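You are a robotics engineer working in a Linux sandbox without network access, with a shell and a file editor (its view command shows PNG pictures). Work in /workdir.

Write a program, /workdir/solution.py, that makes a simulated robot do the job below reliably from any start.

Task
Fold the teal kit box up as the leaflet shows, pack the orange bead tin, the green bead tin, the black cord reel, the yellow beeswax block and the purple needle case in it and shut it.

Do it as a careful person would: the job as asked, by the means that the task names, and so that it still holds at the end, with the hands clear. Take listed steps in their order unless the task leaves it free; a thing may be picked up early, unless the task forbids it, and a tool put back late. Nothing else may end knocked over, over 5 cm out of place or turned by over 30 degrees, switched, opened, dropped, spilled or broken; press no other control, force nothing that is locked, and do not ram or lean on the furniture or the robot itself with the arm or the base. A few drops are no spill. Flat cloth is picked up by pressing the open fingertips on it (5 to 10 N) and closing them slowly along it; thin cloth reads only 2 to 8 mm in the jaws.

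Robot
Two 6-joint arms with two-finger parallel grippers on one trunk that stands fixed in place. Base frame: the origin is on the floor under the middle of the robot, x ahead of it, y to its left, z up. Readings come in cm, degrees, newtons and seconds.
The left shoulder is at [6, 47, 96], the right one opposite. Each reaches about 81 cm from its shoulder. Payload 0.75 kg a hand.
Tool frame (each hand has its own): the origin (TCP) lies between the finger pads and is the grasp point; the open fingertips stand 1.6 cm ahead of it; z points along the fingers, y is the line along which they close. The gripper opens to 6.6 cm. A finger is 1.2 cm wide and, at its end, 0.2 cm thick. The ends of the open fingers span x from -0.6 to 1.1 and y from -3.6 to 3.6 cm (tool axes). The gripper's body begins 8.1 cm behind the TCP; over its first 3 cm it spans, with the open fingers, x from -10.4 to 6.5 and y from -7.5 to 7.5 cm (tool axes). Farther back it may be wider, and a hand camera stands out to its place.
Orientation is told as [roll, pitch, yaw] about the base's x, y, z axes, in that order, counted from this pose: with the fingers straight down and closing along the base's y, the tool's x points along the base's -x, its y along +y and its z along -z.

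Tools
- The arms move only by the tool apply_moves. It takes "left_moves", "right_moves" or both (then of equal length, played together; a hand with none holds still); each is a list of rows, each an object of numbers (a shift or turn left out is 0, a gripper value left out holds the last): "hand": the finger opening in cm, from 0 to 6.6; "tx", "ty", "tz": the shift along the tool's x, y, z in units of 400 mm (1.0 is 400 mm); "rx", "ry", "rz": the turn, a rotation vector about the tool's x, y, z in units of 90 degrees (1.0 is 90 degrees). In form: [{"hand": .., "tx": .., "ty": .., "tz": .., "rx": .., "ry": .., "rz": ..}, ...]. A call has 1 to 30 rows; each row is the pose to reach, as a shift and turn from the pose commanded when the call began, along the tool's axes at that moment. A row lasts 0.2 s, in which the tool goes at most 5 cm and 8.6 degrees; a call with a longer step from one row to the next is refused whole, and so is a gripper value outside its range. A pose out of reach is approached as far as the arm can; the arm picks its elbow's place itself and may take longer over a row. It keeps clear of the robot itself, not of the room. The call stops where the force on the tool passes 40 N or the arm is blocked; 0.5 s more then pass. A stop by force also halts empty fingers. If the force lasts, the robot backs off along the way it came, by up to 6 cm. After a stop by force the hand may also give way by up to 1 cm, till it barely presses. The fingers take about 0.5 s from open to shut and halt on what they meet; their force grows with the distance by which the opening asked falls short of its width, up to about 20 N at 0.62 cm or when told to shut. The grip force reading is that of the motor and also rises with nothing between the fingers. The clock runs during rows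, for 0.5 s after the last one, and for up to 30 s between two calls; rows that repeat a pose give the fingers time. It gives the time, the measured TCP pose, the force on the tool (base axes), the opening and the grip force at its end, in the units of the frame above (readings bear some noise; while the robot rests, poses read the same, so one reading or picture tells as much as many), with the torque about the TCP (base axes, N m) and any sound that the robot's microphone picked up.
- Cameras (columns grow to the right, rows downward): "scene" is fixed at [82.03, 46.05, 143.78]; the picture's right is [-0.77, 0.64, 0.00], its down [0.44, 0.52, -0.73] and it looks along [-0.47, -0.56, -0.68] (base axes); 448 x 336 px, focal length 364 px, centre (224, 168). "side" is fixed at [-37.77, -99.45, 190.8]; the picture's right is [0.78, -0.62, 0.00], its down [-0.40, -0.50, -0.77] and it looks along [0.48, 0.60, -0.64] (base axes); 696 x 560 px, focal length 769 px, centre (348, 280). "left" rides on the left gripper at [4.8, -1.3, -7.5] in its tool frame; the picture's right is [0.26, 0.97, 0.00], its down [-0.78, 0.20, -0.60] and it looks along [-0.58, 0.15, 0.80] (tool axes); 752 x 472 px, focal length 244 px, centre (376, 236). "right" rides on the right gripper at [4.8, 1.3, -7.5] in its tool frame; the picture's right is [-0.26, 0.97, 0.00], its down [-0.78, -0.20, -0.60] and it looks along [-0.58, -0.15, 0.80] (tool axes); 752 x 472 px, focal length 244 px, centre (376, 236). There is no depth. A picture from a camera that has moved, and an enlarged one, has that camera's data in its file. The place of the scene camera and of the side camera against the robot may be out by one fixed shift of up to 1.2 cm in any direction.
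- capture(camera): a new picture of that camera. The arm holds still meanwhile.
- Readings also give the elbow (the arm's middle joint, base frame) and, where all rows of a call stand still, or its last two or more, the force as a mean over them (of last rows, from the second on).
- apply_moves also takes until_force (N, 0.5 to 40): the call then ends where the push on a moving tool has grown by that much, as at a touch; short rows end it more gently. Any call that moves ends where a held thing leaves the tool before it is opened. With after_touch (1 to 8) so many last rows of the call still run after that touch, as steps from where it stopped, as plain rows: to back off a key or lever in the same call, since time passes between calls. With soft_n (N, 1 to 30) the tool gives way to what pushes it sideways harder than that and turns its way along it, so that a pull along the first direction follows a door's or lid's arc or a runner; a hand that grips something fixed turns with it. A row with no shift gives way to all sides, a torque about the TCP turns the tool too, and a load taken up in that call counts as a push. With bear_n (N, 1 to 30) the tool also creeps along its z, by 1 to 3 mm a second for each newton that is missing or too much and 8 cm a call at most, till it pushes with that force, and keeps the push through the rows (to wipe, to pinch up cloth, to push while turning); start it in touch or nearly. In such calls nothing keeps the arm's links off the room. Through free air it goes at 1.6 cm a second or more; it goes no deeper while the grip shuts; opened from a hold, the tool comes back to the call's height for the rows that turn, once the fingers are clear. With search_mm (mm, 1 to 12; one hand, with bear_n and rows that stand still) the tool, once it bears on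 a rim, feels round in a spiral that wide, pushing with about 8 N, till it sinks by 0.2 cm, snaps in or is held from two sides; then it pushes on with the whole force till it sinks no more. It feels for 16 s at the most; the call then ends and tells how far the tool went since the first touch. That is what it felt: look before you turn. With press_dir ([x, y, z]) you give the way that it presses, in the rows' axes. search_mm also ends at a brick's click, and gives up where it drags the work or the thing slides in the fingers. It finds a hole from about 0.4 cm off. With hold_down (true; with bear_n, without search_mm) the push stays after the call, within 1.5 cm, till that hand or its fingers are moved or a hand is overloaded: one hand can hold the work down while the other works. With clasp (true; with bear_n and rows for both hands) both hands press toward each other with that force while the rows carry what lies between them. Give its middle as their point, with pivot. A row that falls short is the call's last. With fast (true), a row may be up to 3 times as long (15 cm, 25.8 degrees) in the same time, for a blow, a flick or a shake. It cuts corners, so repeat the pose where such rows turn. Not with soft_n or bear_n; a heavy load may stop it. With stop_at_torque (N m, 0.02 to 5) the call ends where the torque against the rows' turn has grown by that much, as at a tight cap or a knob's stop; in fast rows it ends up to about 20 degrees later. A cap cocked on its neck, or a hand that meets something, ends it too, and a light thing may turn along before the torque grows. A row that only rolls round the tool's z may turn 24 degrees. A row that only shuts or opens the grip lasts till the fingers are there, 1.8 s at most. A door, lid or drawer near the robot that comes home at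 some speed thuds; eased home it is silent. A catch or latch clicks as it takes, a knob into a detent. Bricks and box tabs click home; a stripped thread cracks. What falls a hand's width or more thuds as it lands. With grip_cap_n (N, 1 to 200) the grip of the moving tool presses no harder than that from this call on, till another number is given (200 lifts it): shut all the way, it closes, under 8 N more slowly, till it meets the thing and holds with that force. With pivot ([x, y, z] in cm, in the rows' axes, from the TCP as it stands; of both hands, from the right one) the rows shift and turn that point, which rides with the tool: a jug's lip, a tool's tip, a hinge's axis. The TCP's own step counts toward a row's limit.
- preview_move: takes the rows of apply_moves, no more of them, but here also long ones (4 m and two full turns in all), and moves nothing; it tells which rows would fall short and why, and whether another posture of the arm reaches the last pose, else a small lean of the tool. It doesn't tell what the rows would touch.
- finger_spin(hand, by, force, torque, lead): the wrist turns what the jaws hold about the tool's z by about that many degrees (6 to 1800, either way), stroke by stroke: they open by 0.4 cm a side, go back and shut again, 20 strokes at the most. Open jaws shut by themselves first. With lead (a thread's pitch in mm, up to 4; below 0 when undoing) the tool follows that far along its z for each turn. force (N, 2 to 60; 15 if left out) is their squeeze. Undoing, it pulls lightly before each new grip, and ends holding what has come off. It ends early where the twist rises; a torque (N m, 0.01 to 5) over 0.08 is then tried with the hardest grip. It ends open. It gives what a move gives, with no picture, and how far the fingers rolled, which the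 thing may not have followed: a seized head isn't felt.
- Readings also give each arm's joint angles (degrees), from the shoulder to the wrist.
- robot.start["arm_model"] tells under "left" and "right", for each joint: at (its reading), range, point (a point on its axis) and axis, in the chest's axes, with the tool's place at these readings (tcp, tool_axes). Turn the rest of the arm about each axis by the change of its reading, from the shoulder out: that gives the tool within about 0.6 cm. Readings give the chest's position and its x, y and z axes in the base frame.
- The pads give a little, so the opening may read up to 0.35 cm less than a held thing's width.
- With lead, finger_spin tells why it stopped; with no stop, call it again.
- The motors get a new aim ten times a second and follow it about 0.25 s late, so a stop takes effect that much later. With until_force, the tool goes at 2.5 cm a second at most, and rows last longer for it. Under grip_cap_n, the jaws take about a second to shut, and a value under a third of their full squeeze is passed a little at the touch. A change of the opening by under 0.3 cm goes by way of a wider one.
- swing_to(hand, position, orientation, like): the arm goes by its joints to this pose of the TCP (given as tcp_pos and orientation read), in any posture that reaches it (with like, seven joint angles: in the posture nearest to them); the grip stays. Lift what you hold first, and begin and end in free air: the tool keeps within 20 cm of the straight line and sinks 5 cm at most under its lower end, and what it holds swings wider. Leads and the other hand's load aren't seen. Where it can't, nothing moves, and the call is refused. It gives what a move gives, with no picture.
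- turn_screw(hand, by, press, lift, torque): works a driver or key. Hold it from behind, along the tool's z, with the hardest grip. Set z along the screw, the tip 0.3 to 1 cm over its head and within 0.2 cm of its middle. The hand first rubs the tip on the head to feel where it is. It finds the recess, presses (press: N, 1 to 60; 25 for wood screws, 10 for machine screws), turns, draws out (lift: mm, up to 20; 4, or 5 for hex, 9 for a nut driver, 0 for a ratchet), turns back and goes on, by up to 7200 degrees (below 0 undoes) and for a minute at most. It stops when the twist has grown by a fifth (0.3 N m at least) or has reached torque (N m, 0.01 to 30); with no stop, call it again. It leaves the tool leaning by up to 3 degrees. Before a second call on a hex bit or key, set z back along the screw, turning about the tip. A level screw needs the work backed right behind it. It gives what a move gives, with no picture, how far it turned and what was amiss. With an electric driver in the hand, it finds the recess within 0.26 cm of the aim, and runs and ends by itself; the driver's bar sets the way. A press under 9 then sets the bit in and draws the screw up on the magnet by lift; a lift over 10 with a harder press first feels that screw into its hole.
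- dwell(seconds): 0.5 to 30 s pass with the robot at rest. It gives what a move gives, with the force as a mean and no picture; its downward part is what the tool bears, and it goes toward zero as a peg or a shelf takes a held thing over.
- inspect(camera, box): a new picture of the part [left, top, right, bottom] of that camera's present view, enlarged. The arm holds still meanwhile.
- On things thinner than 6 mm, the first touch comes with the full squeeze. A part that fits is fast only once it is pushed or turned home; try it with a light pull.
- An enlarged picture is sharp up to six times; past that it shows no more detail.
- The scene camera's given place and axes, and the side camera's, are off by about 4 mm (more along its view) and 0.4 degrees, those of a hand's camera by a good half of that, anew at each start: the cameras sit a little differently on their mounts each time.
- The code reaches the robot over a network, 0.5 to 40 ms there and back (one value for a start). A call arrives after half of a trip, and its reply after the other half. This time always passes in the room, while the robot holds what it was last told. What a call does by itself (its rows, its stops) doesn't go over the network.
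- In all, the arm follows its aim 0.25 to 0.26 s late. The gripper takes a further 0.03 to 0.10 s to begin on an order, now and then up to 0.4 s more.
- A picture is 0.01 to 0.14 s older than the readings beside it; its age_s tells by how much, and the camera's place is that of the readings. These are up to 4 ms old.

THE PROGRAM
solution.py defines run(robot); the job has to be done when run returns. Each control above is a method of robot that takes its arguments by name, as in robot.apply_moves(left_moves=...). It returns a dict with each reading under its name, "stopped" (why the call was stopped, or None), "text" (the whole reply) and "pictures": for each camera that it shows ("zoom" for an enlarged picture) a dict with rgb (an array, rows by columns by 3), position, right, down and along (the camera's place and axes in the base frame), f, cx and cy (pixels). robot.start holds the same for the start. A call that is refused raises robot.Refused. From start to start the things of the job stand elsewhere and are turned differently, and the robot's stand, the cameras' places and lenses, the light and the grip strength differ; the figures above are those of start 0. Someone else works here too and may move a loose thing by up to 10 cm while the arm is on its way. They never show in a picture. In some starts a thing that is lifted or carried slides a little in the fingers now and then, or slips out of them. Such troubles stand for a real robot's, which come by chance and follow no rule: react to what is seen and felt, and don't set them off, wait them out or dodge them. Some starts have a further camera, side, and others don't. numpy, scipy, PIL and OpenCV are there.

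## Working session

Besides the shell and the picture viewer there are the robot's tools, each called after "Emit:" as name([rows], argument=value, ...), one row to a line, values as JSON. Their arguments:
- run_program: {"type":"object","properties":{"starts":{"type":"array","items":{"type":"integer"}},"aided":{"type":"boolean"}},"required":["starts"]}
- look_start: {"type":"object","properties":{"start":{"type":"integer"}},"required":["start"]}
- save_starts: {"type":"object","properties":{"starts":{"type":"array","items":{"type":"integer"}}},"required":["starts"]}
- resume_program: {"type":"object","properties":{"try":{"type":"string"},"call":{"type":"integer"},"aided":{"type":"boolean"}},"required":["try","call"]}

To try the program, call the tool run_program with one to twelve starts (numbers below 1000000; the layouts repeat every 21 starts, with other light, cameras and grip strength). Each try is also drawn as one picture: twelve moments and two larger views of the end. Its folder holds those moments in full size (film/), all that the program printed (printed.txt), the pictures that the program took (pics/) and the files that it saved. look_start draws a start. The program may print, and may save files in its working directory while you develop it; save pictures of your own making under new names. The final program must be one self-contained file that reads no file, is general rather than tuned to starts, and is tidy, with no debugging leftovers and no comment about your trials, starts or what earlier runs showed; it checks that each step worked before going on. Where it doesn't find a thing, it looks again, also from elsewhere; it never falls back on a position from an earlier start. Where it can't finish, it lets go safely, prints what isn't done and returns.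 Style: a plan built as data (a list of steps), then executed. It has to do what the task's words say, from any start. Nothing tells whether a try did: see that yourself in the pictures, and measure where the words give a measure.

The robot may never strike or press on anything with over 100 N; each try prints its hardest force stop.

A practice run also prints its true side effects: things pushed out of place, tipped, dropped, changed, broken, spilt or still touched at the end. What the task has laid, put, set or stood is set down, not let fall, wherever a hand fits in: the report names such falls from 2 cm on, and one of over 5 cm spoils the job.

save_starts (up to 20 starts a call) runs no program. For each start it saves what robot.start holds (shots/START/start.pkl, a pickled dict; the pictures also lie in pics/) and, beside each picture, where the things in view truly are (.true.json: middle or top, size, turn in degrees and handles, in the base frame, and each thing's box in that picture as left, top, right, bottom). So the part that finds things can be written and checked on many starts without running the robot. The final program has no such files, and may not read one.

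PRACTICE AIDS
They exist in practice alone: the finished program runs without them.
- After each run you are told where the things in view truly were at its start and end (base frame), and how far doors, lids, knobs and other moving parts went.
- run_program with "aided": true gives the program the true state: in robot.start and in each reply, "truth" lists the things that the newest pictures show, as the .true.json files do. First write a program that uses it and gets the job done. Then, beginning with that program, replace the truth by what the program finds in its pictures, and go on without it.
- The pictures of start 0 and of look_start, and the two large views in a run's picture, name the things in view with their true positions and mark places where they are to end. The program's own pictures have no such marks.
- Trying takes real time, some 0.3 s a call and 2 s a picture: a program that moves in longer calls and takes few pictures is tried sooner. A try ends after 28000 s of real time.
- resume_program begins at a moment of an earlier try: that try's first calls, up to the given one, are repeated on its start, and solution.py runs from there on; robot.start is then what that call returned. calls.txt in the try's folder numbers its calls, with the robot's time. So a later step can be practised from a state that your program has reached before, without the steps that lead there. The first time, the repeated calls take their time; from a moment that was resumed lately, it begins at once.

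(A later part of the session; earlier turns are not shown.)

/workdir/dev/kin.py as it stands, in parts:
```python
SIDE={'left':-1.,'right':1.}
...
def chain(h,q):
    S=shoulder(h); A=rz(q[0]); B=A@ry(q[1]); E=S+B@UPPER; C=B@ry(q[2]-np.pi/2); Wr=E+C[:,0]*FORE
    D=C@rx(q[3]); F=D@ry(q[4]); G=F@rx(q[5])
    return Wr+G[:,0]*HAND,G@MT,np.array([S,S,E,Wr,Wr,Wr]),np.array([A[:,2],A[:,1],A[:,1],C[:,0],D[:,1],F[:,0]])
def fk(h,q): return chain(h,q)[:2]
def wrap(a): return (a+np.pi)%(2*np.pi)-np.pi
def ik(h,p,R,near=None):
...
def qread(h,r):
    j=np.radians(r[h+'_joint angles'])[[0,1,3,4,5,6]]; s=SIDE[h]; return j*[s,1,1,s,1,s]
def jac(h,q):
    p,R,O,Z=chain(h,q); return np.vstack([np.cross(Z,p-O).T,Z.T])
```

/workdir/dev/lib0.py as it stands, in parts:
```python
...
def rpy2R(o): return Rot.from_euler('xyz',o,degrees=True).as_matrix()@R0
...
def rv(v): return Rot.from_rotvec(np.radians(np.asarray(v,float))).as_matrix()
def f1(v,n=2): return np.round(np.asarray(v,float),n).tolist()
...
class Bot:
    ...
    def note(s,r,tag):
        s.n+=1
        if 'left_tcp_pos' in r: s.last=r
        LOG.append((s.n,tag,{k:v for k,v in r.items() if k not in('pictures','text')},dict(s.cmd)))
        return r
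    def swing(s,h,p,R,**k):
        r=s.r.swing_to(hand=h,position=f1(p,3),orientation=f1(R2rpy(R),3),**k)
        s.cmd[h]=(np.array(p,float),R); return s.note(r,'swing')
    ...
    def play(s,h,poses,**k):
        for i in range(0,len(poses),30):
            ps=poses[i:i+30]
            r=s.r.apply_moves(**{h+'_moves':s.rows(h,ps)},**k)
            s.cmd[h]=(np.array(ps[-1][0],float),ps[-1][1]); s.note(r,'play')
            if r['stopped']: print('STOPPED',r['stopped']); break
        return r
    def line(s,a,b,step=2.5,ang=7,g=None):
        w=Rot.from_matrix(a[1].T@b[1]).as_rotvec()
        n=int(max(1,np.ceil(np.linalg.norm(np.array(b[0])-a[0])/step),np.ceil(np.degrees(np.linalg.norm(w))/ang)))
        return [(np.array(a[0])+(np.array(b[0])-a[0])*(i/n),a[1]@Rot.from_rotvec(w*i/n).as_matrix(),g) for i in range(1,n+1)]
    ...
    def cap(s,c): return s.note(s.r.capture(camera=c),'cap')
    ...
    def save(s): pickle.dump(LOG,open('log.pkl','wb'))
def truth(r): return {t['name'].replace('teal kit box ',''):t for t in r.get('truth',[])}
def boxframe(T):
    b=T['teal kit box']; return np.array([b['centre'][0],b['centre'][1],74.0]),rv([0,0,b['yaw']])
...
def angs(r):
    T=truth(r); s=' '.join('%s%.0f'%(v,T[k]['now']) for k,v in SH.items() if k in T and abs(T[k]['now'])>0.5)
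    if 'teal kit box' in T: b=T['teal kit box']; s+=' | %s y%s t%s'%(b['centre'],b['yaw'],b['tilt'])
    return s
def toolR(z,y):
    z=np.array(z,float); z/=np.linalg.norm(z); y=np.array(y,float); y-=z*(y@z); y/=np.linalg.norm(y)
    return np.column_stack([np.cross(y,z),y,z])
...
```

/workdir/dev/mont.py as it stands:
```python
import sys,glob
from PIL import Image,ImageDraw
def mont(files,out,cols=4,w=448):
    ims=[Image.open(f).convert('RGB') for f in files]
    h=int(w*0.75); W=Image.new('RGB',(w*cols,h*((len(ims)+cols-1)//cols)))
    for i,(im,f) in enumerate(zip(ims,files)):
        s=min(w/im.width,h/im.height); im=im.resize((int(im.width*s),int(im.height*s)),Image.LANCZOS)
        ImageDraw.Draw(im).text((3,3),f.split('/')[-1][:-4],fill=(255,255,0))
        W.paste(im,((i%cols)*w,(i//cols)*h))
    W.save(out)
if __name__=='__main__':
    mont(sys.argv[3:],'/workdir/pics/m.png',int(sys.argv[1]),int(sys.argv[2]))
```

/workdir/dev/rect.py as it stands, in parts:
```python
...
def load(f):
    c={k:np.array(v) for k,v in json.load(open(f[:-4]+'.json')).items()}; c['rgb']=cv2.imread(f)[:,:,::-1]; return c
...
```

```bash
cd /workdir; cat > dev/fit2.py <<'EOF'
import sys,glob,json,cv2; exec(open('/workdir/dev/lib0.py').read()); exec(open('/workdir/dev/kin.py').read())
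sys.path.insert(0,'/workdir/dev'); from rect import load
from scipy.ndimage import map_coordinates,gaussian_filter
from scipy.optimize import least_squares
np.set_printoptions(precision=2,suppress=True,linewidth=160)
half=[(0,-15.5),(3.05,-15.5),(3.25,-15.8),(6.45,-15.8),(6.6,-15.5),(8.15,-15.5),(8.45,-10.8),(8.85,-10.8),(8.95,-11.65),(11.85,-11.65),(12.85,-9.7),(12.85,-6.13),(13.0,-6.13),(13.0,6.2),(12.85,6.2),(12.85,9.25),(11.8,11.2),(8.95,11.2),(8.75,10.85),(8.25,10.85),(8.25,11.45),(9.4,11.9),(10.3,12.95),(11.75,15.35),(11.75,20.65),(8.25,21.95),(8.25,22.7),(7.75,22.7),(6.6,26.15),(0,26.15)]
def samples(step=.4):
    P=[];N=[]
    for s in(1,-1):
        polys=[half,[(3,-5.95),(3,-5.5),(6.65,-5.5),(6.65,-5.95),(3,-5.95)]]
        for poly in polys:
          for a,b in zip(poly[:-1],poly[1:]):
            a=np.array(a);b=np.array(b);L=np.linalg.norm(b-a)
            if L<.9: continue
            d=(b-a)/L
            for t in np.linspace(.3,L-.3,max(1,int(L/step))):
                q=a+d*t;P.append([s*q[0],q[1],.28]);N.append([s*d[1],-d[0],0])
    return np.array(P),np.array(N)
P0,N0=samples()
def fitcam(c,o,B,dbg=None):
    rgb=c['rgb'].astype(np.float32); T=gaussian_filter(np.clip((rgb[...,1]+rgb[...,2])/2-rgb[...,0],0,None),.6); V=gaussian_filter(rgb[...,0],.6)
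    Rc=np.column_stack([c['right'],c['down'],c['along']]); Rc=Rot.from_matrix(Rc).as_matrix(); pc=c['position']
    P=o+P0@B.T; N=N0@B.T; piv=pc+Rc[:,2]*9
    def pose(x): D=Rot.from_rotvec(x[3:]).as_matrix(); return piv+x[:3]+D@(pc-piv),D@Rc
    def pr(x,P):
        p,R=pose(x); d=(P-p)@R; z=np.maximum(d[:,2],1); return np.c_[c['cx']-.5+c['f']*d[:,0]/z,c['cy']-.5+c['f']*d[:,1]/z],d[:,2]
    x=np.zeros(6);H,W=T.shape; lev=np.percentile(T[T>15],50) if (T>15).any() else 1
    for rad in(35,25,16,10,6,4,3):
        uv,z=pr(x,P); n=pr(x,P+N*.05)[0]-uv; t=pr(x,P+np.cross([0,0,1],N)*.05)[0]-uv; t/=np.linalg.norm(t,axis=1)[:,None]+1e-9; n-=t*(n*t).sum(1)[:,None]; n/=np.linalg.norm(n,axis=1)[:,None]+1e-9
        s=np.arange(-rad-1,rad+1.1,.5); Q=uv[:,None]+n[:,None]*s[None,:,None]
        prof=map_coordinates(T,[Q[...,1],Q[...,0]],order=1,mode='nearest'); g=prof[:,:-4]-prof[:,4:]; k=np.clip(g.argmax(1),1,g.shape[1]-2); i=np.arange(len(k))
        a,b_,c_=g[i,k-1],g[i,k],g[i,k+1]; off=s[2:-2][k]+.5*np.clip(.5*(a-c_)/np.minimum(a-2*b_+c_,-1e-6),-1,1)
        E=uv+n*off[:,None]; O=E+n*9; 
        out=map_coordinates(V,[O[:,1],O[:,0]],order=1,mode='nearest')
        ok=(z>2)&(E[:,0]>3)&(E[:,0]<W-4)&(E[:,1]>3)&(E[:,1]<H-4)&(b_>.35*lev)&((out>90)|(rad<5))
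        if ok.sum()<20: return None
        f=lambda x:np.r_[((pr(x,P[ok])[0]-E[ok])*n[ok]).sum(1),x[:3]*.5,x[3:]*5]
        r=least_squares(f,x,loss='cauchy',f_scale=max(.5,rad/6)); x=r.x
    res=f(x)[:-6]; cov=np.linalg.inv(r.jac.T@r.jac)
    if dbg:
        im=np.ascontiguousarray(c['rgb'][:,:,::-1])
        for u in pr(x,P)[0]: cv2.circle(im,tuple(np.round(u).astype(int).tolist()),1,(0,0,255),-1)
        cv2.imwrite(dbg,im)
    return pose(x),(pc,Rc),ok.sum(),np.median(np.abs(res)),np.sqrt(np.diag(cov))
if __name__=='__main__':
  out=[]
  for run in ('006_start9','006_start3'):
    L=pickle.load(open(f'/workdir/runs/{run}/log.pkl','rb')); caps=[l for l in L if l[1]=='cap']
    fs=[f for f in sorted(glob.glob(f'/workdir/runs/{run}/pics/*.png')) if '000_' not in f]
    for k,(f,l) in enumerate(zip(fs,caps)):
        h=f.split('_')[-1][:-4]; T=truth(l[2])
        if 'teal kit box' not in T: continue
        o,B=boxframe(T)
        ax=[t['axis'] for n,t in T.items() if n in('back wall',)]
        c=load(f); r=fitcam(c,o,B,f'/tmp/d_{run}_{k:02d}.png')
        if r is None: print(k,'none'); continue
        (p,R),(pc,Rc),n,med,sd=r; D=R@Rc.T; rd=L[l[0]-2][2]; tcp=np.array(rd[h+'_tcp_pos']); Rt=rpy2R(rd[h+'_orientation']); tip=tcp+Rt[:,2]*1.6
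        dt=p+D@(tip-pc)-tip; w=np.degrees(Rot.from_matrix(D).as_rotvec()); q=qread(h,rd)
        dq=np.linalg.solve(jac(h,q),np.r_[p+D@(tcp-pc)-tcp,np.radians(w)])
        if sd[:3].max()<.08: print(run[-6:],h[0],k,n,round(med,2),'tip',dt,'rot',w,'tool',Rt.T@w,'dq',np.degrees(dq))
        out.append((run,h,q,p,R,pc,Rc,n,med,sd,tcp,Rt))
  pickle.dump(out,open('/tmp/hid.pkl','wb'))
EOF
python3 dev/fit2.py | awk 'NR%2==0'; python3 dev/mont.py 3 600 /tmp/d_006_start9_0[0-5].png
```

```text
start9 l 5 131 0.1 tip [ 0.08 -0.09  0.51] rot [-1.38  0.02 -0.16] tool [ 0.25 -1.37  0.  ] dq [ 0.42 -0.65  0.51 -1.73 -0.48  1.54]
start9 l 8 177 0.21 tip [-0.02 -0.05  0.55] rot [-1.7   0.41 -0.27] tool [-1.63 -0.59  0.37] dq [ 0.53 -1.04  1.13 -1.64 -0.71  1.33]
start9 l 11 122 0.16 tip [-0.07 -0.26  0.42] rot [-1.46  0.71 -0.17] tool [-0.73 -1.45  0.07] dq [ 0.37 -0.47  0.2  -1.87 -0.17  1.43]
start9 l 13 137 0.16 tip [-0.02 -0.    0.25] rot [-0.55  0.7  -0.03] tool [-0.38 -0.68 -0.44] dq [ 0.3  -0.38 -0.03 -2.11 -0.03  1.75]
start9 l 19 159 0.23 tip [ 0.01 -0.2   0.43] rot [-1.66  0.81 -0.3 ] tool [-0.57 -1.64  0.7 ] dq [ 0.53 -0.39 -0.01 -1.63  0.11  1.54]
start9 l 21 191 0.23 tip [0.1  0.14 0.5 ] rot [-1.07  0.04  0.17] tool [-0.99  0.09 -0.43] dq [ 0.57 -0.82  0.56 -2.43 -0.22  2.26]
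start9 r 24 156 0.14 tip [ 0.28 -1.09  0.3 ] rot [ 1.05  5.13 -5.48] tool [-3.42  2.    6.46] dq [-2.28 -0.36 -0.16  4.89  2.69  1.27]
start9 r 31 228 0.25 tip [ 0.83 -0.53  0.95] rot [ 3.34  6.09 -3.86] tool [-0.63  3.12  7.29] dq [-2.56 -0.34 -0.23  5.56  3.93  0.54]
start9 r 34 150 0.19 tip [ 0.29 -0.75  1.15] rot [-0.22  6.01 -3.45] tool [0.03 4.76 5.04] dq [-2.18 -0.12 -0.88  4.55  3.96  1.75]
start9 r 38 177 0.16 tip [ 0.65 -1.75 -0.28] rot [ 1.92  4.05 -6.6 ] tool [-3.08 -2.55  6.91] dq [-2.3  -0.31 -0.28  4.96  2.07  1.37]
start9 r 40 187 0.13 tip [ 0.51 -0.7   1.35] rot [ 0.82  5.94 -3.26] tool [-4.7   1.34  4.76] dq [-2.41 -0.   -0.85  4.51  3.87  1.55]
start3 l 2 136 0.14 tip [ 0.14  0.12 -0.05] rot [-1.88  0.36  4.69] tool [ 1.76  0.41 -4.73] dq [ 0.98 -0.4   0.63 -1.81 -1.07 -2.9 ]
start3 l 4 122 0.14 tip [-0.15  0.4  -0.08] rot [-1.41  0.04  4.06] tool [ 0.13  1.48 -4.03] dq [ 0.78 -0.86  1.6  -1.37 -1.26 -2.85]
start3 l 8 248 0.24 tip [ 0.24 -0.07  0.11] rot [-1.33  0.78  4.73] tool [ 1.88  0.67 -4.56] dq [ 1.01 -0.3   0.31 -1.87 -0.76 -2.86]
start3 l 10 215 0.24 tip [-0.06  0.19  0.04] rot [-1.13  0.56  4.21] tool [ 0.17  1.88 -3.97] dq [ 0.83 -0.77  1.24 -1.71 -0.95 -2.86]
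start3 l 17 157 0.23 tip [0.49 0.06 0.08] rot [0.14 1.42 4.83] tool [ 1.88  0.98 -4.56] dq [ 0.9  -0.4   1.08 -1.91 -1.31 -2.54]
start3 r 22 181 0.21 tip [ 0.01 -0.26  0.46] rot [ 3.63  2.68 -3.33] tool [-0.74  2.63  4.9 ] dq [-1.22 -1.61  2.13  3.96 -2.36  0.86]
start3 r 26 181 0.25 tip [ 0.19 -0.    0.63] rot [ 3.19  2.28 -3.47] tool [-2.8   2.55  3.61] dq [-1.31 -1.96  3.4   4.03 -2.84  0.35]
start3 r 31 214 0.11 tip [ 0.32 -0.14  0.45] rot [ 4.29  2.62 -3.57] tool [ 0.02 -1.72  5.92] dq [-1.06 -0.84  0.74  3.2  -1.89  2.18]
start3 r 33 145 0.1 tip [0.5  0.24 0.72] rot [ 3.19  2.63 -3.99] tool [-2.04 -2.06  4.96] dq [-1.14 -0.93  1.11  3.72 -1.86  1.33]
start3 r 35 130 0.17 tip [ 0.16 -0.14  0.45] rot [ 3.53  2.38 -2.71] tool [-2.89  0.61  4.1 ] dq [-1.23 -1.63  2.53  3.76 -2.23  0.87]
start3 r 38 165 0.11 tip [0.68 0.25 0.82] rot [ 3.71  2.19 -4.  ] tool [-1.71 -2.92  4.81] dq [-1.18 -0.55  0.56  4.26 -1.52  0.92]
```

View /workdir/pics/m.png

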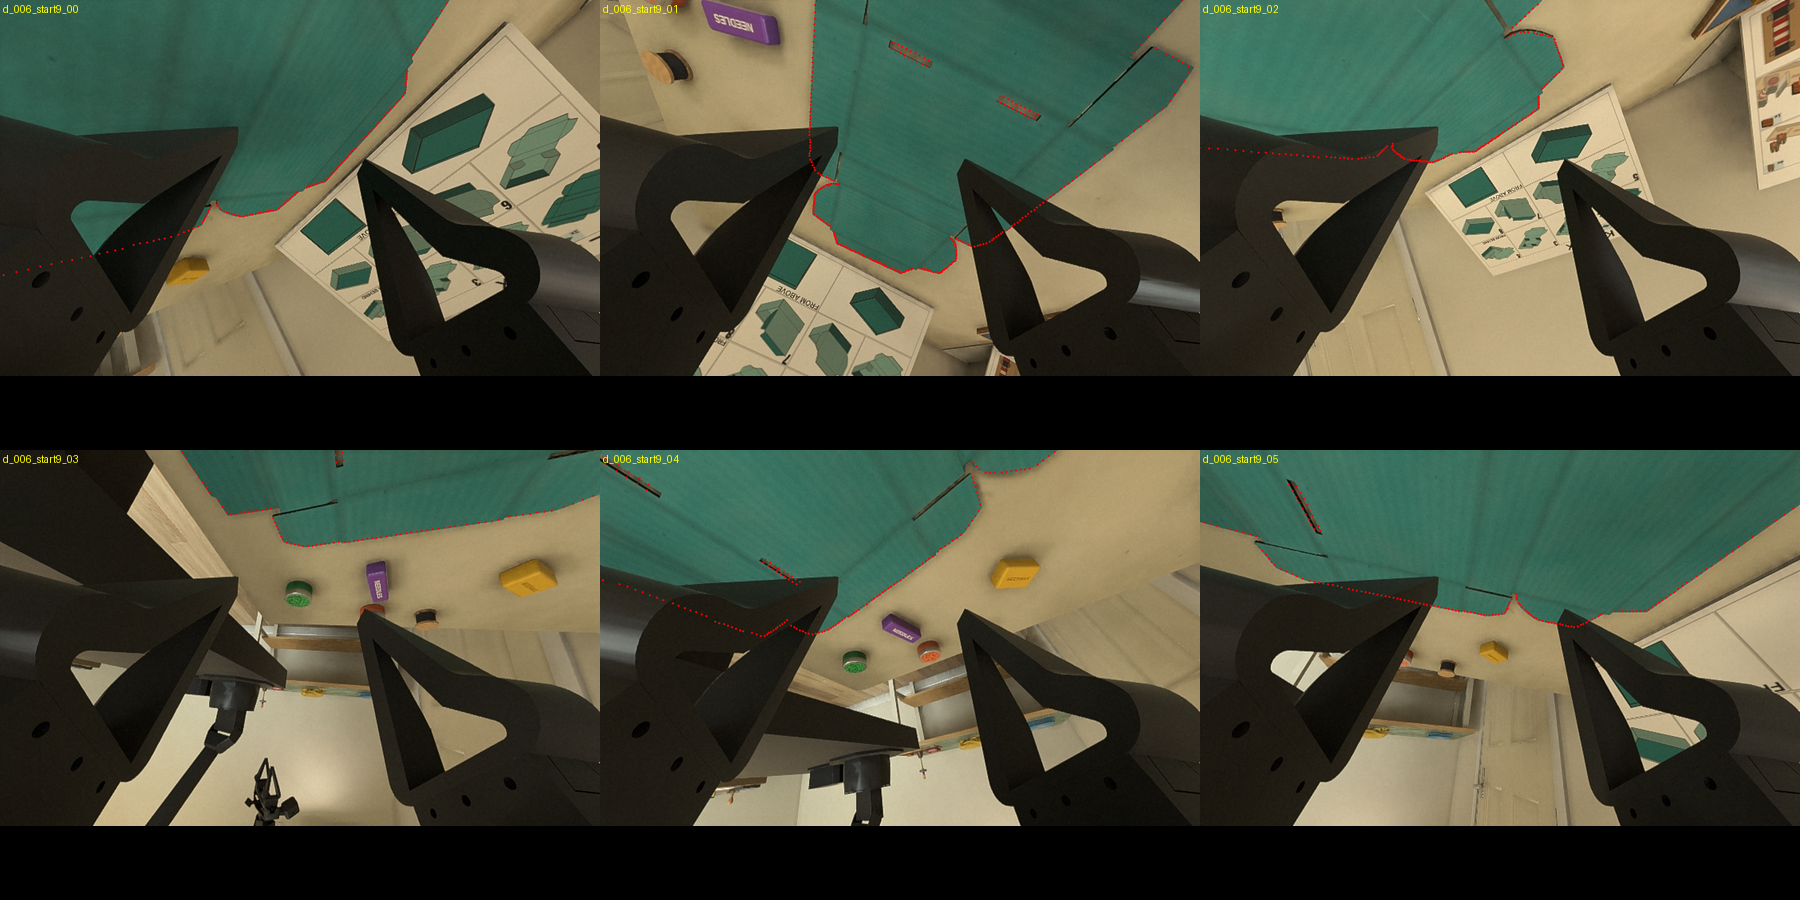

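```bash
cd /workdir; cat > dev/fit3.py <<'EOF'
exec(open('/workdir/dev/lib0.py').read()); exec(open('/workdir/dev/kin.py').read())
from scipy.optimize import least_squares
np.set_printoptions(precision=2,suppress=True,linewidth=160)
D=pickle.load(open('/tmp/hid.pkl','rb'))
def grav(h,q):
    p,R,O,Z=chain(h,q); g=np.array([0,0,-1.])
    M=[(.8,(O[1]+O[2])/2,1),(.7,O[2]+(O[3]-O[2])*.55,2),(.75,O[3]+R[:,2]*7-R[:,0]*1,5)]
    return np.array([sum(m*Z[j]@np.cross(P-O[j],g) for m,P,last in M if j<=last) for j in range(6)])*.0981
for run in ('006_start9','006_start3'):
  for h in SIDE:
    d=[x for x in D if x[0]==run and x[1]==h and x[9][:3].max()<.15 and x[8]<.4]
    for mode in (0,1,2):
      def f(x,raw=False):
        out=[]
        for _,_,q,p,R,pc,Rc,n,med,sd,tcp,Rt in d:
            q=ik(h,tcp,Rt,q); cp=Rt.T@(pc-tcp); cR=Rt.T@Rc
            g=grav(h,q)
            qq=q+np.radians(x[:6]+(mode>0)*x[15:21]*g+(mode>1)*x[21:27]*np.tanh(g/.03)); P,RR=fk(h,qq)
            pm=P+RR@(cp+x[6:9]); Rm=RR@cR@rv(x[9:12])
            Bz=rv([0,0,x[14]]); o=np.array([37,9,74.]); p2=o+Bz@(p-o)+[x[12],x[13],0]; R2=Bz@R
            e=np.r_[(pm+Rm[:,2]*9)-(p2+R2[:,2]*9),np.degrees(Rot.from_matrix(Rm@R2.T).as_rotvec())]
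            out.append(e if raw else e/np.r_[sd[:3]+.03,np.degrees(sd[3:])+.08])
        if raw: return np.array(out)
        return np.r_[np.ravel(out),x[:6]/4,x[6:9]/.2,x[9:12]/.3,x[12:14]/.05,x[14]/.4,x[15:21]/1,x[21:27]/.5]
      r=least_squares(f,np.zeros(27),loss='soft_l1'); x=r.x
      print(run,h,len(d),mode,'rms',f(x,True).std(0),'dq',x[:6],'cam',x[6:12],'box',x[12:15],*([x[15:21]] if mode else []),*([x[21:]] if mode>1 else []))
EOF
python3 dev/fit3.py
```

```text
006_start9 left 16 0 rms [0.05 0.09 0.07 0.13 0.11 0.1 ] dq [ 0.3  -0.34  0.17 -1.5  -0.37  1.3 ] cam [ 0.05  0.01 -0.16 -0.14 -0.11 -0.07] box [ 0.03 -0.04 -0.03]
006_start9 left 16 1 rms [0.05 0.08 0.05 0.13 0.1  0.1 ] dq [ 0.31 -1.02  1.14 -1.51 -0.33  1.29] cam [ 0.05  0.01 -0.14 -0.15 -0.09 -0.06] box [ 0.03 -0.04 -0.01] [-0.    0.09 -0.33  0.   -0.13 -0.27]
006_start9 left 16 2 rms [0.05 0.08 0.05 0.13 0.09 0.09] dq [ 0.31 -1.01  1.18 -1.5  -0.35  1.27] cam [ 0.05  0.01 -0.15 -0.14 -0.09 -0.06] box [ 0.03 -0.04  0.  ] [-0.    0.09 -0.34  0.08  0.07  0.01] [-0.   -0.02  0.02 -0.03 -0.03 -0.11]
006_start9 right 16 0 rms [0.05 0.07 0.05 0.18 0.11 0.08] dq [-2.11 -0.15 -0.37  4.69  2.76  2.59] cam [ 0.12 -0.04 -0.11 -0.06 -0.11 -0.04] box [ 0.02  0.1  -1.02]
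006_start9 right 16 1 rms [0.04 0.06 0.03 0.18 0.09 0.07] dq [-2.1  -0.64  0.93  4.69  2.82  2.56] cam [ 0.14 -0.04 -0.15 -0.06 -0.13 -0.06] box [ 0.02  0.1  -0.98] [ 0.    0.08 -0.45 -0.22 -0.25 -0.72]
006_start9 right 16 2 rms [0.04 0.07 0.03 0.19 0.08 0.08] dq [-2.1  -0.67  0.92  4.68  2.75  2.62] cam [ 0.14 -0.04 -0.16 -0.06 -0.13 -0.06] box [ 0.02  0.08 -1.01] [-0.    0.08 -0.42 -0.17 -0.2  -0.04] [ 0.   -0.01  0.01 -0.06  0.   -0.2 ]
006_start3 left 17 0 rms [0.07 0.07 0.07 0.2  0.27 0.44] dq [ 0.68 -0.19  0.26 -1.99 -0.74 -2.9 ] cam [-0.26  0.19  0.01 -0.2   0.02 -0.03] box [ 0.06 -0.07 -0.28]
006_start3 left 17 1 rms [0.07 0.07 0.06 0.19 0.25 0.44] dq [ 0.67 -0.65  0.85 -1.98 -0.71 -2.89] cam [-0.26  0.2   0.02 -0.19  0.02 -0.03] box [ 0.06 -0.07 -0.29] [-0.    0.07 -0.22  0.13 -0.35 -0.36]
006_start3 left 17 2 rms [0.07 0.07 0.06 0.2  0.26 0.42] dq [ 0.67 -0.68  0.88 -2.   -0.75 -2.86] cam [-0.26  0.2   0.02 -0.19  0.03 -0.02] box [ 0.05 -0.06 -0.27] [ 0.    0.07 -0.22  0.23 -0.55 -0.04] [-0.   -0.01  0.01 -0.03  0.04 -0.18]
006_start3 right 14 0 rms [0.07 0.08 0.06 0.24 0.13 0.25] dq [-0.8  -0.6   0.5   3.57 -1.62  1.73] cam [-0.11 -0.22  0.03  0.05 -0.09 -0.03] box [ 0.03  0.34 -0.26]
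006_start3 right 14 1 rms [0.07 0.08 0.06 0.23 0.14 0.24] dq [-0.79 -0.68  0.79  3.56 -1.63  1.76] cam [-0.11 -0.21  0.01  0.05 -0.11 -0.03] box [ 0.03  0.36 -0.26] [ 0.    0.02 -0.11 -0.29  0.18 -0.71]
006_start3 right 14 2 rms [0.07 0.08 0.06 0.23 0.13 0.22] dq [-0.79 -0.7   0.82  3.57 -1.61  1.79] cam [-0.11 -0.21  0.01  0.04 -0.12 -0.04] box [ 0.03  0.37 -0.25] [ 0.    0.02 -0.13 -0.32  0.21 -0.08] [ 0.   -0.01  0.01  0.02 -0.01 -0.2 ]
```

```bash
cd /workdir; cat > dev/mot0.py <<'EOF'
FRIC=np.radians([.27,.76,.44,.12,.09,.3])
def sag(h,q):
    p,R,O,Z=chain(h,q); g=np.array([0,0,-1.]); t=lambda j,P:Z[j]@np.cross(P-O[j],g); P=O[3]+R[:,2]*10
    return np.radians([0,.012*t(1,O[2])+.014*t(1,O[3])+.008*(t(1,P)-t(1,O[3])),.021*t(2,O[3])+.012*(t(2,P)-t(2,O[3])),.058*t(3,P),.02*t(4,P),0])
class Bot2(Bot):
    def __init__(s,robot,dq):
        Bot.__init__(s,robot); s.dq={h:np.radians(dq[h]) for h in SIDE}; s.dir={h:np.zeros(6) for h in SIDE}; s.qd={h:s.qm(h) for h in SIDE}; s.des={h:s.true(h) for h in SIDE}
    def qm(s,h): return ik(h,*s.pose(h),near=qread(h,s.last))+s.dq[h]
    def true(s,h): return fk(h,s.qm(h))
    def comp(s,h,p,R):
        q=ik(h,p,R,s.qd[h]); s.dir[h]=np.clip(s.dir[h]+wrap(q-s.qd[h])/np.radians(.15),-1,1); s.qd[h]=q; s.des[h]=(np.array(p),R)
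        return fk(h,q-s.dq[h]+FRIC*s.dir[h]-sag(h,q))
    def jump(s,h,p,R):
        q=ik(h,p,R); s.qd[h]=s.qm(h); sg=np.array([SIDE[h],1,1,SIDE[h],1,SIDE[h]])
        return s.swing(h,*s.comp(h,p,R),like=f1(np.degrees(np.insert(q*sg,2,0))))
    def path(s,h,wps,step=1.2,hold=1,**k):
        ps=[]; a=s.des[h]
        for w in wps:
            w=(np.array(w[0],float),w[1] if len(w)>1 and w[1] is not None else a[1],w[2] if len(w)>2 else None)
            ps+=s.line(a,w,step,5,w[2]); a=w
        ps=[(*s.comp(h,p,R),g) for p,R,g in ps]; ps+=[ps[-1]]*hold
        r=s.play(h,ps,**k)
        if r['stopped']: s.cmd[h]=s.pose(h); s.qd[h]=s.qm(h); s.des[h]=s.true(h); s.dir[h]*=0
        return r
def tt(b,h,c,B,tipv,tag=''):
    p,R=b.true(h); pd,Rd=b.des[h]; snd=[l for l in b.last['text'].split('\n') if 'sound' in l or 'hear' in l]
    print(b.n,tag,h[0],f1(B.T@(p+R@tipv-c)),'e',f1(B.T@(p+R@tipv-pd-Rd@tipv)),'F',f1(B.T@b.last[h+'_contact_force'],0),'w',b.last[h+'_gripper_width'],angs(b.last),*snd)
DQ9={'left':[0.3,-0.34,0.17,-1.5,-0.37,1.3],'right':[-2.11,-0.15,-0.37,4.69,2.76,2.59]}
EOF
cat > dev/e5.py <<'EOF'
def run(robot):
    b=Bot2(robot,DQ9); T=truth(robot.start); c,B=boxframe(T)
    W=lambda *q: c+B@np.array(q,float)
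    Rr=B@toolR([-.45,0,-1],[0,1,0]); tr_=np.array([0,0,1.6])
    Rl=B@toolR([.45,0,-1],[-1,0,0]); tl=np.array([0,3.3,1.6])
    L=lambda *q:(W(*q)-Rl@tl,Rl); Rt=lambda *q:(W(*q)-Rr@tr_,Rr)
    b.jump('left',*L(-15,0,10)); tt(b,'left',c,B,tl)
    b.jump('right',*Rt(4,0,8)); tt(b,'right',c,B,tr_)
    for z in (2,1,.5,0,-.5):
        b.path('right',[Rt(4,0,z)]); tt(b,'right',c,B,tr_,'z%s'%z)
    for z in (2,.6,.3,0):
        b.path('left',[L(-14,0,z)]); tt(b,'left',c,B,tl,'z%s'%z)
    b.cap('side'); b.cap('left')
    for x in (-13.3,-12.9,-12.5):
        b.path('left',[L(x,0,0)]); tt(b,'left',c,B,tl,'x%s'%x)
    b.cap('left')
    arc=lambda a,r:L(-8.65-r*np.cos(np.radians(a)),0,r*np.sin(np.radians(a)))
    for a in (8,16,30,45):
        b.path('left',[arc(a,3.8)]); tt(b,'left',c,B,tl,'a%s'%a)
    b.cap('left')
    for a in (60,90,120,150):
        b.path('left',[arc(x,3.6) for x in range(30,a+1,15)]); tt(b,'left',c,B,tl,'a%s'%a)
        b.cap('left')
        b.path('left',[arc(x,3.6) for x in range(a,19,-10)]); tt(b,'left',c,B,tl,'back')
        b.note(robot.dwell(seconds=5),'dwell'); print(angs(b.last))
    b.note(robot.dwell(seconds=30),'dwell'); print(angs(b.last))
    b.cap('side')
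    b.save()
EOF
cat dev/lib0.py dev/kin.py dev/mot0.py dev/e5.py > solution.py
```

```text
(no output)
```

Emit:
run_program(starts=[9], aided=true)

```text
start 9: the program ran to its end; ended at 93 s after 40 calls; force stops 1, the hardest at 40 N; side effects: kit box is still touched; picture: runs/007_start9/film.png
truly, at the start (base frame, cm): teal kit box middle [37.9, 7.4, 74.1], turned -82.0 degrees; orange bead tin middle [39.0, -19.6, 75.0], turned 92.0 degrees; teal kit box inside top [38.1, 7.4, 74.3], turned -82.0 degrees; green bead tin middle [28.4, -14.0, 75.0], turned 93.0 degrees; black cord reel middle [47.0, -20.6, 75.1], turned -157.0 degrees; yellow beeswax block middle [52.5, -11.2, 74.9], turned -32.0 degrees; purple needle case middle [38.1, -11.8, 74.8], turned -72.0 degrees; teal kit box front wall middle [29.4, 6.2, 74.1], turned to -0.0 degrees (shut 90.0, open 0.0); teal kit box wall top middle [27.0, 5.8, 74.1], turned to -0.0 degrees (shut 90.0, open 0.0); teal kit box right side middle [39.4, -3.4, 74.1], turned to 0.0 degrees (shut 90.0, open 0.0); teal kit box inner wall middle [24.5, 5.5, 74.1], turned to 0.0 degrees (shut 90.0, open 0.0); teal kit box right front ear middle [30.7, -4.5, 74.1], turned to -0.0 degrees (shut 90.0, open 0.0); teal kit box back wall middle [46.4, 8.5, 74.1], turned to -0.0 degrees (shut 90.0, open 0.0); teal kit box left side middle [36.4, 18.1, 74.1], turned to 0.0 degrees (shut 90.0, open 0.0); teal kit box left front ear middle [27.7, 16.8, 74.1], turned to -0.0 degrees (shut 90.0, open 0.0); teal kit box right back ear middle [47.8, -2.2, 74.1], turned to 0.0 degrees (shut 90.0, open 0.0)
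truly, at the end (base frame, cm): teal kit box middle [38.4, 7.0, 74.1], turned -80.0 degrees; orange bead tin middle [39.0, -19.6, 75.0], turned 92.0 degrees; teal kit box inside top [38.6, 7.0, 74.3], turned -80.0 degrees; green bead tin middle [28.4, -14.0, 75.0], turned 93.0 degrees; black cord reel middle [47.0, -20.6, 75.1], turned -157.0 degrees; yellow beeswax block middle [52.5, -11.2, 74.9], turned -32.0 degrees; purple needle case middle [38.1, -11.8, 74.8], turned -72.0 degrees; teal kit box left side middle [36.5, 17.7, 74.2], turned to 0.1 degrees (shut 90.0, open 0.0); teal kit box right side middle [40.3, -3.6, 74.2], turned to 0.0 degrees (shut 90.0, open 0.0); teal kit box front wall middle [29.9, 5.5, 74.1], turned to 0.0 degrees (shut 90.0, open 0.0); teal kit box left back ear middle [44.9, 19.1, 74.2], turned to 0.1 degrees (shut 90.0, open 0.0); teal kit box left front ear middle [27.9, 16.1, 74.2], turned to -0.0 degrees (shut 90.0, open 0.0); teal kit box back wall middle [46.8, 8.5, 74.1], turned to 0.0 degrees (shut 90.0, open 0.0); teal kit box right front ear middle [31.6, -5.2, 74.2], turned to 0.0 degrees (shut 90.0, open 0.0); teal kit box right back ear middle [48.6, -2.1, 74.2], turned to 0.0 degrees (shut 90.0, open 0.0); teal kit box wall top middle [27.5, 5.1, 74.1], turned to -0.0 degrees (shut 90.0, open 0.0)
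truly, parts that move: teal kit box front wall turns from 90 (shut) to 0 (open) degrees: -0 at the start, -0 to -0 on the way, 0 at the end; teal kit box wall top turns from 90 (shut) to 0 (open) degrees: -0 at the start, -0 to -0 on the way, -0 at the end; teal kit box right side turns from 90 (shut) to 0 (open) degrees: 0 at the start, 0 to 0.1 on the way, 0 at the end; teal kit box inner wall turns from 90 (shut) to 0 (open) degrees: 0 at the start, 0 to 0 on the way, -0 at the end; teal kit box right front ear turns from 90 (shut) to 0 (open) degrees: -0 at the start, -0 to -0 on the way, 0 at the end; teal kit box back wall turns from 90 (shut) to 0 (open) degrees: -0 at the start, -0 to -0 on the way, 0 at the end; teal kit box left side turns from 90 (shut) to 0 (open) degrees: 0 at the start, 0 to 0.1 on the way, 0.1 at the end; teal kit box left front ear turns from 90 (shut) to 0 (open) degrees: -0 at the start, -0 to -0 on the way, -0 at the end
0.5 r [3.56, 0.26, 0.55] e [-0.44, 0.26, 1.05] F [10.0, -8.0, 13.0] w 6.6  | [38.3, 8.0, 74.1] y-82.0 t0
8 z2 l [-14.36, -0.36, 1.59] e [-0.36, -0.36, -0.41] F [-4.0, -3.0, 4.0] w 6.6  | [38.3, 8.0, 74.1] y-82.0 t0
9 z0.6 l [-14.31, -0.29, 0.24] e [-0.31, -0.29, -0.36] F [-3.0, -2.0, 4.0] w 6.6  | [38.3, 8.1, 74.1] y-82.0 t0
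10 z0.3 l [-14.27, -0.28, 0.18] e [-0.27, -0.28, -0.12] F [-7.0, -5.0, 12.0] w 6.6  | [38.3, 8.1, 74.1] y-82.0 t0
11 z0 l [-14.25, -0.25, 0.18] e [-0.25, -0.25, 0.18] F [-12.0, -8.0, 22.0] w 6.6  | [38.3, 8.1, 74.1] y-82.0 t0
14 x-13.3 l [-14.14, -0.12, 0.19] e [-0.84, -0.12, 0.19] F [-21.0, -14.0, 26.0] w 6.6  | [38.3, 8.1, 74.1] y-82.0 t0
STOPPED stopped in row 2 (left hand): the force on the tool passed its limit at 40 N (the readings are from after the stop); the commanded pose is now the measured one
15 x-12.9 l [-13.91, -0.04, 0.21] e [0.0, -0.0, -0.0] F [-0.0, -1.0, 1.0] w 6.57  | [38.3, 8.1, 74.1] y-82.0 t0
16 x-12.5 l [-12.52, 0.51, 0.4] e [-0.02, 0.51, 0.4] F [-5.0, -2.0, 3.0] w 6.6  | [38.4, 7.1, 74.1] y-80.0 t0
18 a8 l [-12.04, 0.41, 1.31] e [0.38, 0.41, 0.78] F [-0.0, 1.0, -4.0] w 6.6  | [38.4, 7.0, 74.2] y-80.0 t0
19 a16 l [-11.97, 0.44, 1.81] e [0.34, 0.44, 0.76] F [-1.0, -0.0, -5.0] w 6.6  | [38.4, 7.0, 74.2] y-80.0 t0
20 a30 l [-11.68, 0.39, 2.58] e [0.26, 0.39, 0.68] F [-1.0, 0.0, -6.0] w 6.6  | [38.4, 7.0, 74.2] y-80.0 t0
21 a45 l [-11.11, 0.4, 3.42] e [0.23, 0.4, 0.73] F [-0.0, -0.0, -5.0] w 6.6  | [38.4, 7.0, 74.2] y-80.0 t0
23 a60 l [-10.12, 0.33, 3.79] e [0.33, 0.33, 0.68] F [0.0, 0.0, -5.0] w 6.6  | [38.4, 7.0, 74.2] y-80.0 t0
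25 back l [-11.75, 0.2, 1.61] e [0.28, 0.2, 0.38] F [1.0, 1.0, 3.0] w 6.6  | [38.4, 7.0, 74.2] y-80.0 t0
 | [38.4, 7.0, 74.1] y-80.0 t0
27 a90 l [-8.44, 0.29, 4.07] e [0.21, 0.29, 0.47] F [-6.0, -4.0, 2.0] w 6.6  | [38.4, 7.0, 74.1] y-80.0 t0
29 back l [-11.84, 0.19, 1.66] e [0.19, 0.19, 0.42] F [2.0, 0.0, 2.0] w 6.6  | [38.4, 7.0, 74.1] y-80.0 t0
 | [38.4, 7.0, 74.1] y-80.0 t0
31 a120 l [-6.68, 0.31, 3.71] e [0.17, 0.31, 0.59] F [-6.0, -5.0, 2.0] w 6.6  | [38.4, 7.0, 74.1] y-80.0 t0
33 back l [-11.81, 0.22, 1.68] e [0.22, 0.22, 0.45] F [1.0, 1.0, 2.0] w 6.6  | [38.4, 7.0, 74.1] y-80.0 t0
 | [38.4, 7.0, 74.1] y-80.0 t0
35 a150 l [-5.31, 0.37, 2.33] e [0.23, 0.37, 0.53] F [-5.0, -4.0, 2.0] w 6.6  | [38.4, 7.0, 74.1] y-80.0 t0
37 back l [-11.81, 0.2, 1.68] e [0.22, 0.2, 0.45] F [1.0, 1.0, 4.0] w 6.6  | [38.4, 7.0, 74.1] y-80.0 t0
 | [38.4, 7.0, 74.1] y-80.0 t0
 | [38.4, 7.0, 74.1] y-80.0 t0
```

```bash
cd /workdir; cat > dev/fit4.py <<'EOF'
exec(open('/workdir/dev/lib0.py').read()); exec(open('/workdir/dev/kin.py').read())
np.set_printoptions(precision=2,suppress=True,linewidth=180)
def lev(h,q):
    p,R,O,Z=chain(h,q); g=np.array([0,0,-1.])
    M=[(.8,(O[1]+O[2])/2,1),(.7,O[2]+(O[3]-O[2])*.55,2),(.75,O[3]+R[:,2]*7-R[:,0]*1,5)]
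    return np.array([sum(m*Z[j]@np.cross(P-O[j],g) for m,P,last in M if j<=last) for j in range(6)])*.0981
for run in ('006_start9','006_start3'):
  L=pickle.load(open(f'/workdir/runs/{run}/log.pkl','rb'))
  for h in SIDE:
    rows=[];pq=None
    for n,tag,r,cmd in L:
        if h+'_tcp_pos' not in r: continue
        qr=qread(h,r); qc=ik(h,*cmd[h],near=qr); qm=ik(h,r[h+'_tcp_pos'],rpy2R(r[h+'_orientation']),near=qr)
        if tag=='play' and pq is not None and np.abs(qc-pq).max()>1e-5: rows.append((qc,qm,qc-pq,qm-pm,lev(h,qm),r['time']-pt))
        pq=qc;pm=qm;pt=r['time']
    qc,qm,dq,dm,G,dt=[np.array(x) for x in zip(*rows)]
    e=np.degrees(wrap(qm-qc)); dm=np.degrees(dm)
    print(run,h)
    for j in range(6):
        m=(np.abs(dm[:,j])>0.3)&(np.abs(e[:,j])<5); s=np.sign(dm[:,j]); o=''
        for nm,mm in (('small',m&(dt<.9)),('hold',m&(dt>1.1)&(dt<1.5)),('big',m&(dt>1.5))):
            A=np.column_stack([s,G[:,j] if j else s*0+1]); w=np.linalg.lstsq(A[mm],e[mm,j],rcond=None)[0]; res=e[mm,j]-A[mm]@w
            o+='  %s n%d %s res %.2f'%(nm,mm.sum(),w,res.std())
        print('  j',j,'G %.1f..%.1f'%(G[:,j].min(),G[:,j].max()),o)
EOF
python3 dev/fit4.py
```

```text
006_start9 left
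  j 0 G 0.0..0.0   small n11 [-0.24  0.02] res 0.06  hold n8 [-0.23 -0.02] res 0.05  big n22 [-0.32  0.02] res 0.07
  j 1 G 5.7..8.5   small n12 [-0.84  0.16] res 0.13  hold n10 [-0.74  0.17] res 0.09  big n21 [-0.78  0.17] res 0.08
  j 2 G 2.4..3.4   small n27 [-0.48  0.19] res 0.17  hold n22 [-0.41  0.2 ] res 0.17  big n22 [-0.44  0.18] res 0.16
  j 3 G -0.2..0.3   small n18 [-0.12  0.84] res 0.16  hold n15 [-0.08  1.3 ] res 0.25  big n22 [-0.23  1.48] res 0.17
  j 4 G -0.2..0.2   small n28 [-0.12  0.25] res 0.14  hold n21 [-0.03  0.42] res 0.15  big n22 [-0.14  0.53] res 0.19
  j 5 G -0.0..0.0   small n25 [-0.33 -1.67] res 0.18  hold n13 [-0.31 -4.42] res 0.22  big n22 [-0.49 -1.13] res 0.21
006_start9 right
  j 0 G 0.0..0.0   small n5 [-0.32 -0.09] res 0.03  hold n16 [-0.31 -0.01] res 0.11  big n22 [-0.33  0.02] res 0.09
  j 1 G 6.4..8.9   small n10 [-0.81  0.17] res 0.17  hold n18 [-0.86  0.16] res 0.16  big n23 [-0.84  0.17] res 0.11
  j 2 G 2.9..3.6   small n20 [-0.4   0.17] res 0.21  hold n27 [-0.53  0.2 ] res 0.28  big n23 [-0.46  0.17] res 0.24
  j 3 G -0.3..0.2   small n11 [-0.08  0.89] res 0.20  hold n21 [-0.11  0.93] res 0.25  big n23 [-0.23  1.49] res 0.21
  j 4 G -0.1..0.3   small n19 [0.03 0.07] res 0.19  hold n30 [-0.12 -0.33] res 0.21  big n23 [-0.14  0.15] res 0.20
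  j 5 G -0.1..0.0   small n16 [-0.29 -0.39] res 0.18  hold n23 [-0.33 -2.43] res 0.23  big n23 [-0.32 -1.15] res 0.30
006_start3 left
  j 0 G 0.0..0.0   small n9 [-0.26 -0.04] res 0.09  hold n17 [-0.3  -0.09] res 0.16  big n28 [-0.26 -0.06] res 0.10
  j 1 G 4.7..8.5   small n11 [-0.78  0.17] res 0.13  hold n13 [-0.73  0.18] res 0.13  big n26 [-0.7   0.17] res 0.13
  j 2 G 1.9..3.3   small n13 [-0.57  0.18] res 0.13  hold n27 [-0.41  0.17] res 0.21  big n27 [-0.39  0.17] res 0.26
  j 3 G -0.2..0.3   small n10 [-0.08  1.49] res 0.29  hold n17 [-0.02 -0.08] res 0.46  big n28 [-0.24  0.34] res 0.30
  j 4 G -0.2..0.3   small n15 [-0.18  0.56] res 0.11  hold n29 [-0.08 -0.05] res 0.14  big n28 [-0.09  0.96] res 0.23
  j 5 G -0.1..0.1   small n18 [-0.36  4.01] res 0.25  hold n20 [-0.26  8.62] res 0.34  big n28 [-0.44  7.7 ] res 0.32
006_start3 right
  j 0 G 0.0..0.0   small n8 [-0.23 -0.01] res 0.08  hold n12 [-0.23  0.03] res 0.06  big n21 [-0.29  0.02] res 0.07
  j 1 G 7.1..9.1   small n12 [-0.95  0.18] res 0.20  hold n24 [-0.89  0.17] res 0.12  big n23 [-0.84  0.17] res 0.17
  j 2 G 3.0..3.7   small n21 [-0.51  0.19] res 0.37  hold n29 [-0.41  0.18] res 0.29  big n24 [-0.3   0.18] res 0.29
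  j 3 G -0.3..0.3   small n13 [-0.11  0.47] res 0.22  hold n15 [-0.1   1.02] res 0.24  big n24 [-0.15  1.04] res 0.17
  j 4 G -0.1..0.4   small n20 [-0.08  0.18] res 0.24  hold n28 [-0.12  0.38] res 0.20  big n24 [-0.08  0.36] res 0.23
  j 5 G -0.0..0.0   small n15 [-0.2  -2.88] res 0.22  hold n21 [-0.22 -1.94] res 0.30  big n24 [-0.41  1.77] res 0.24
```

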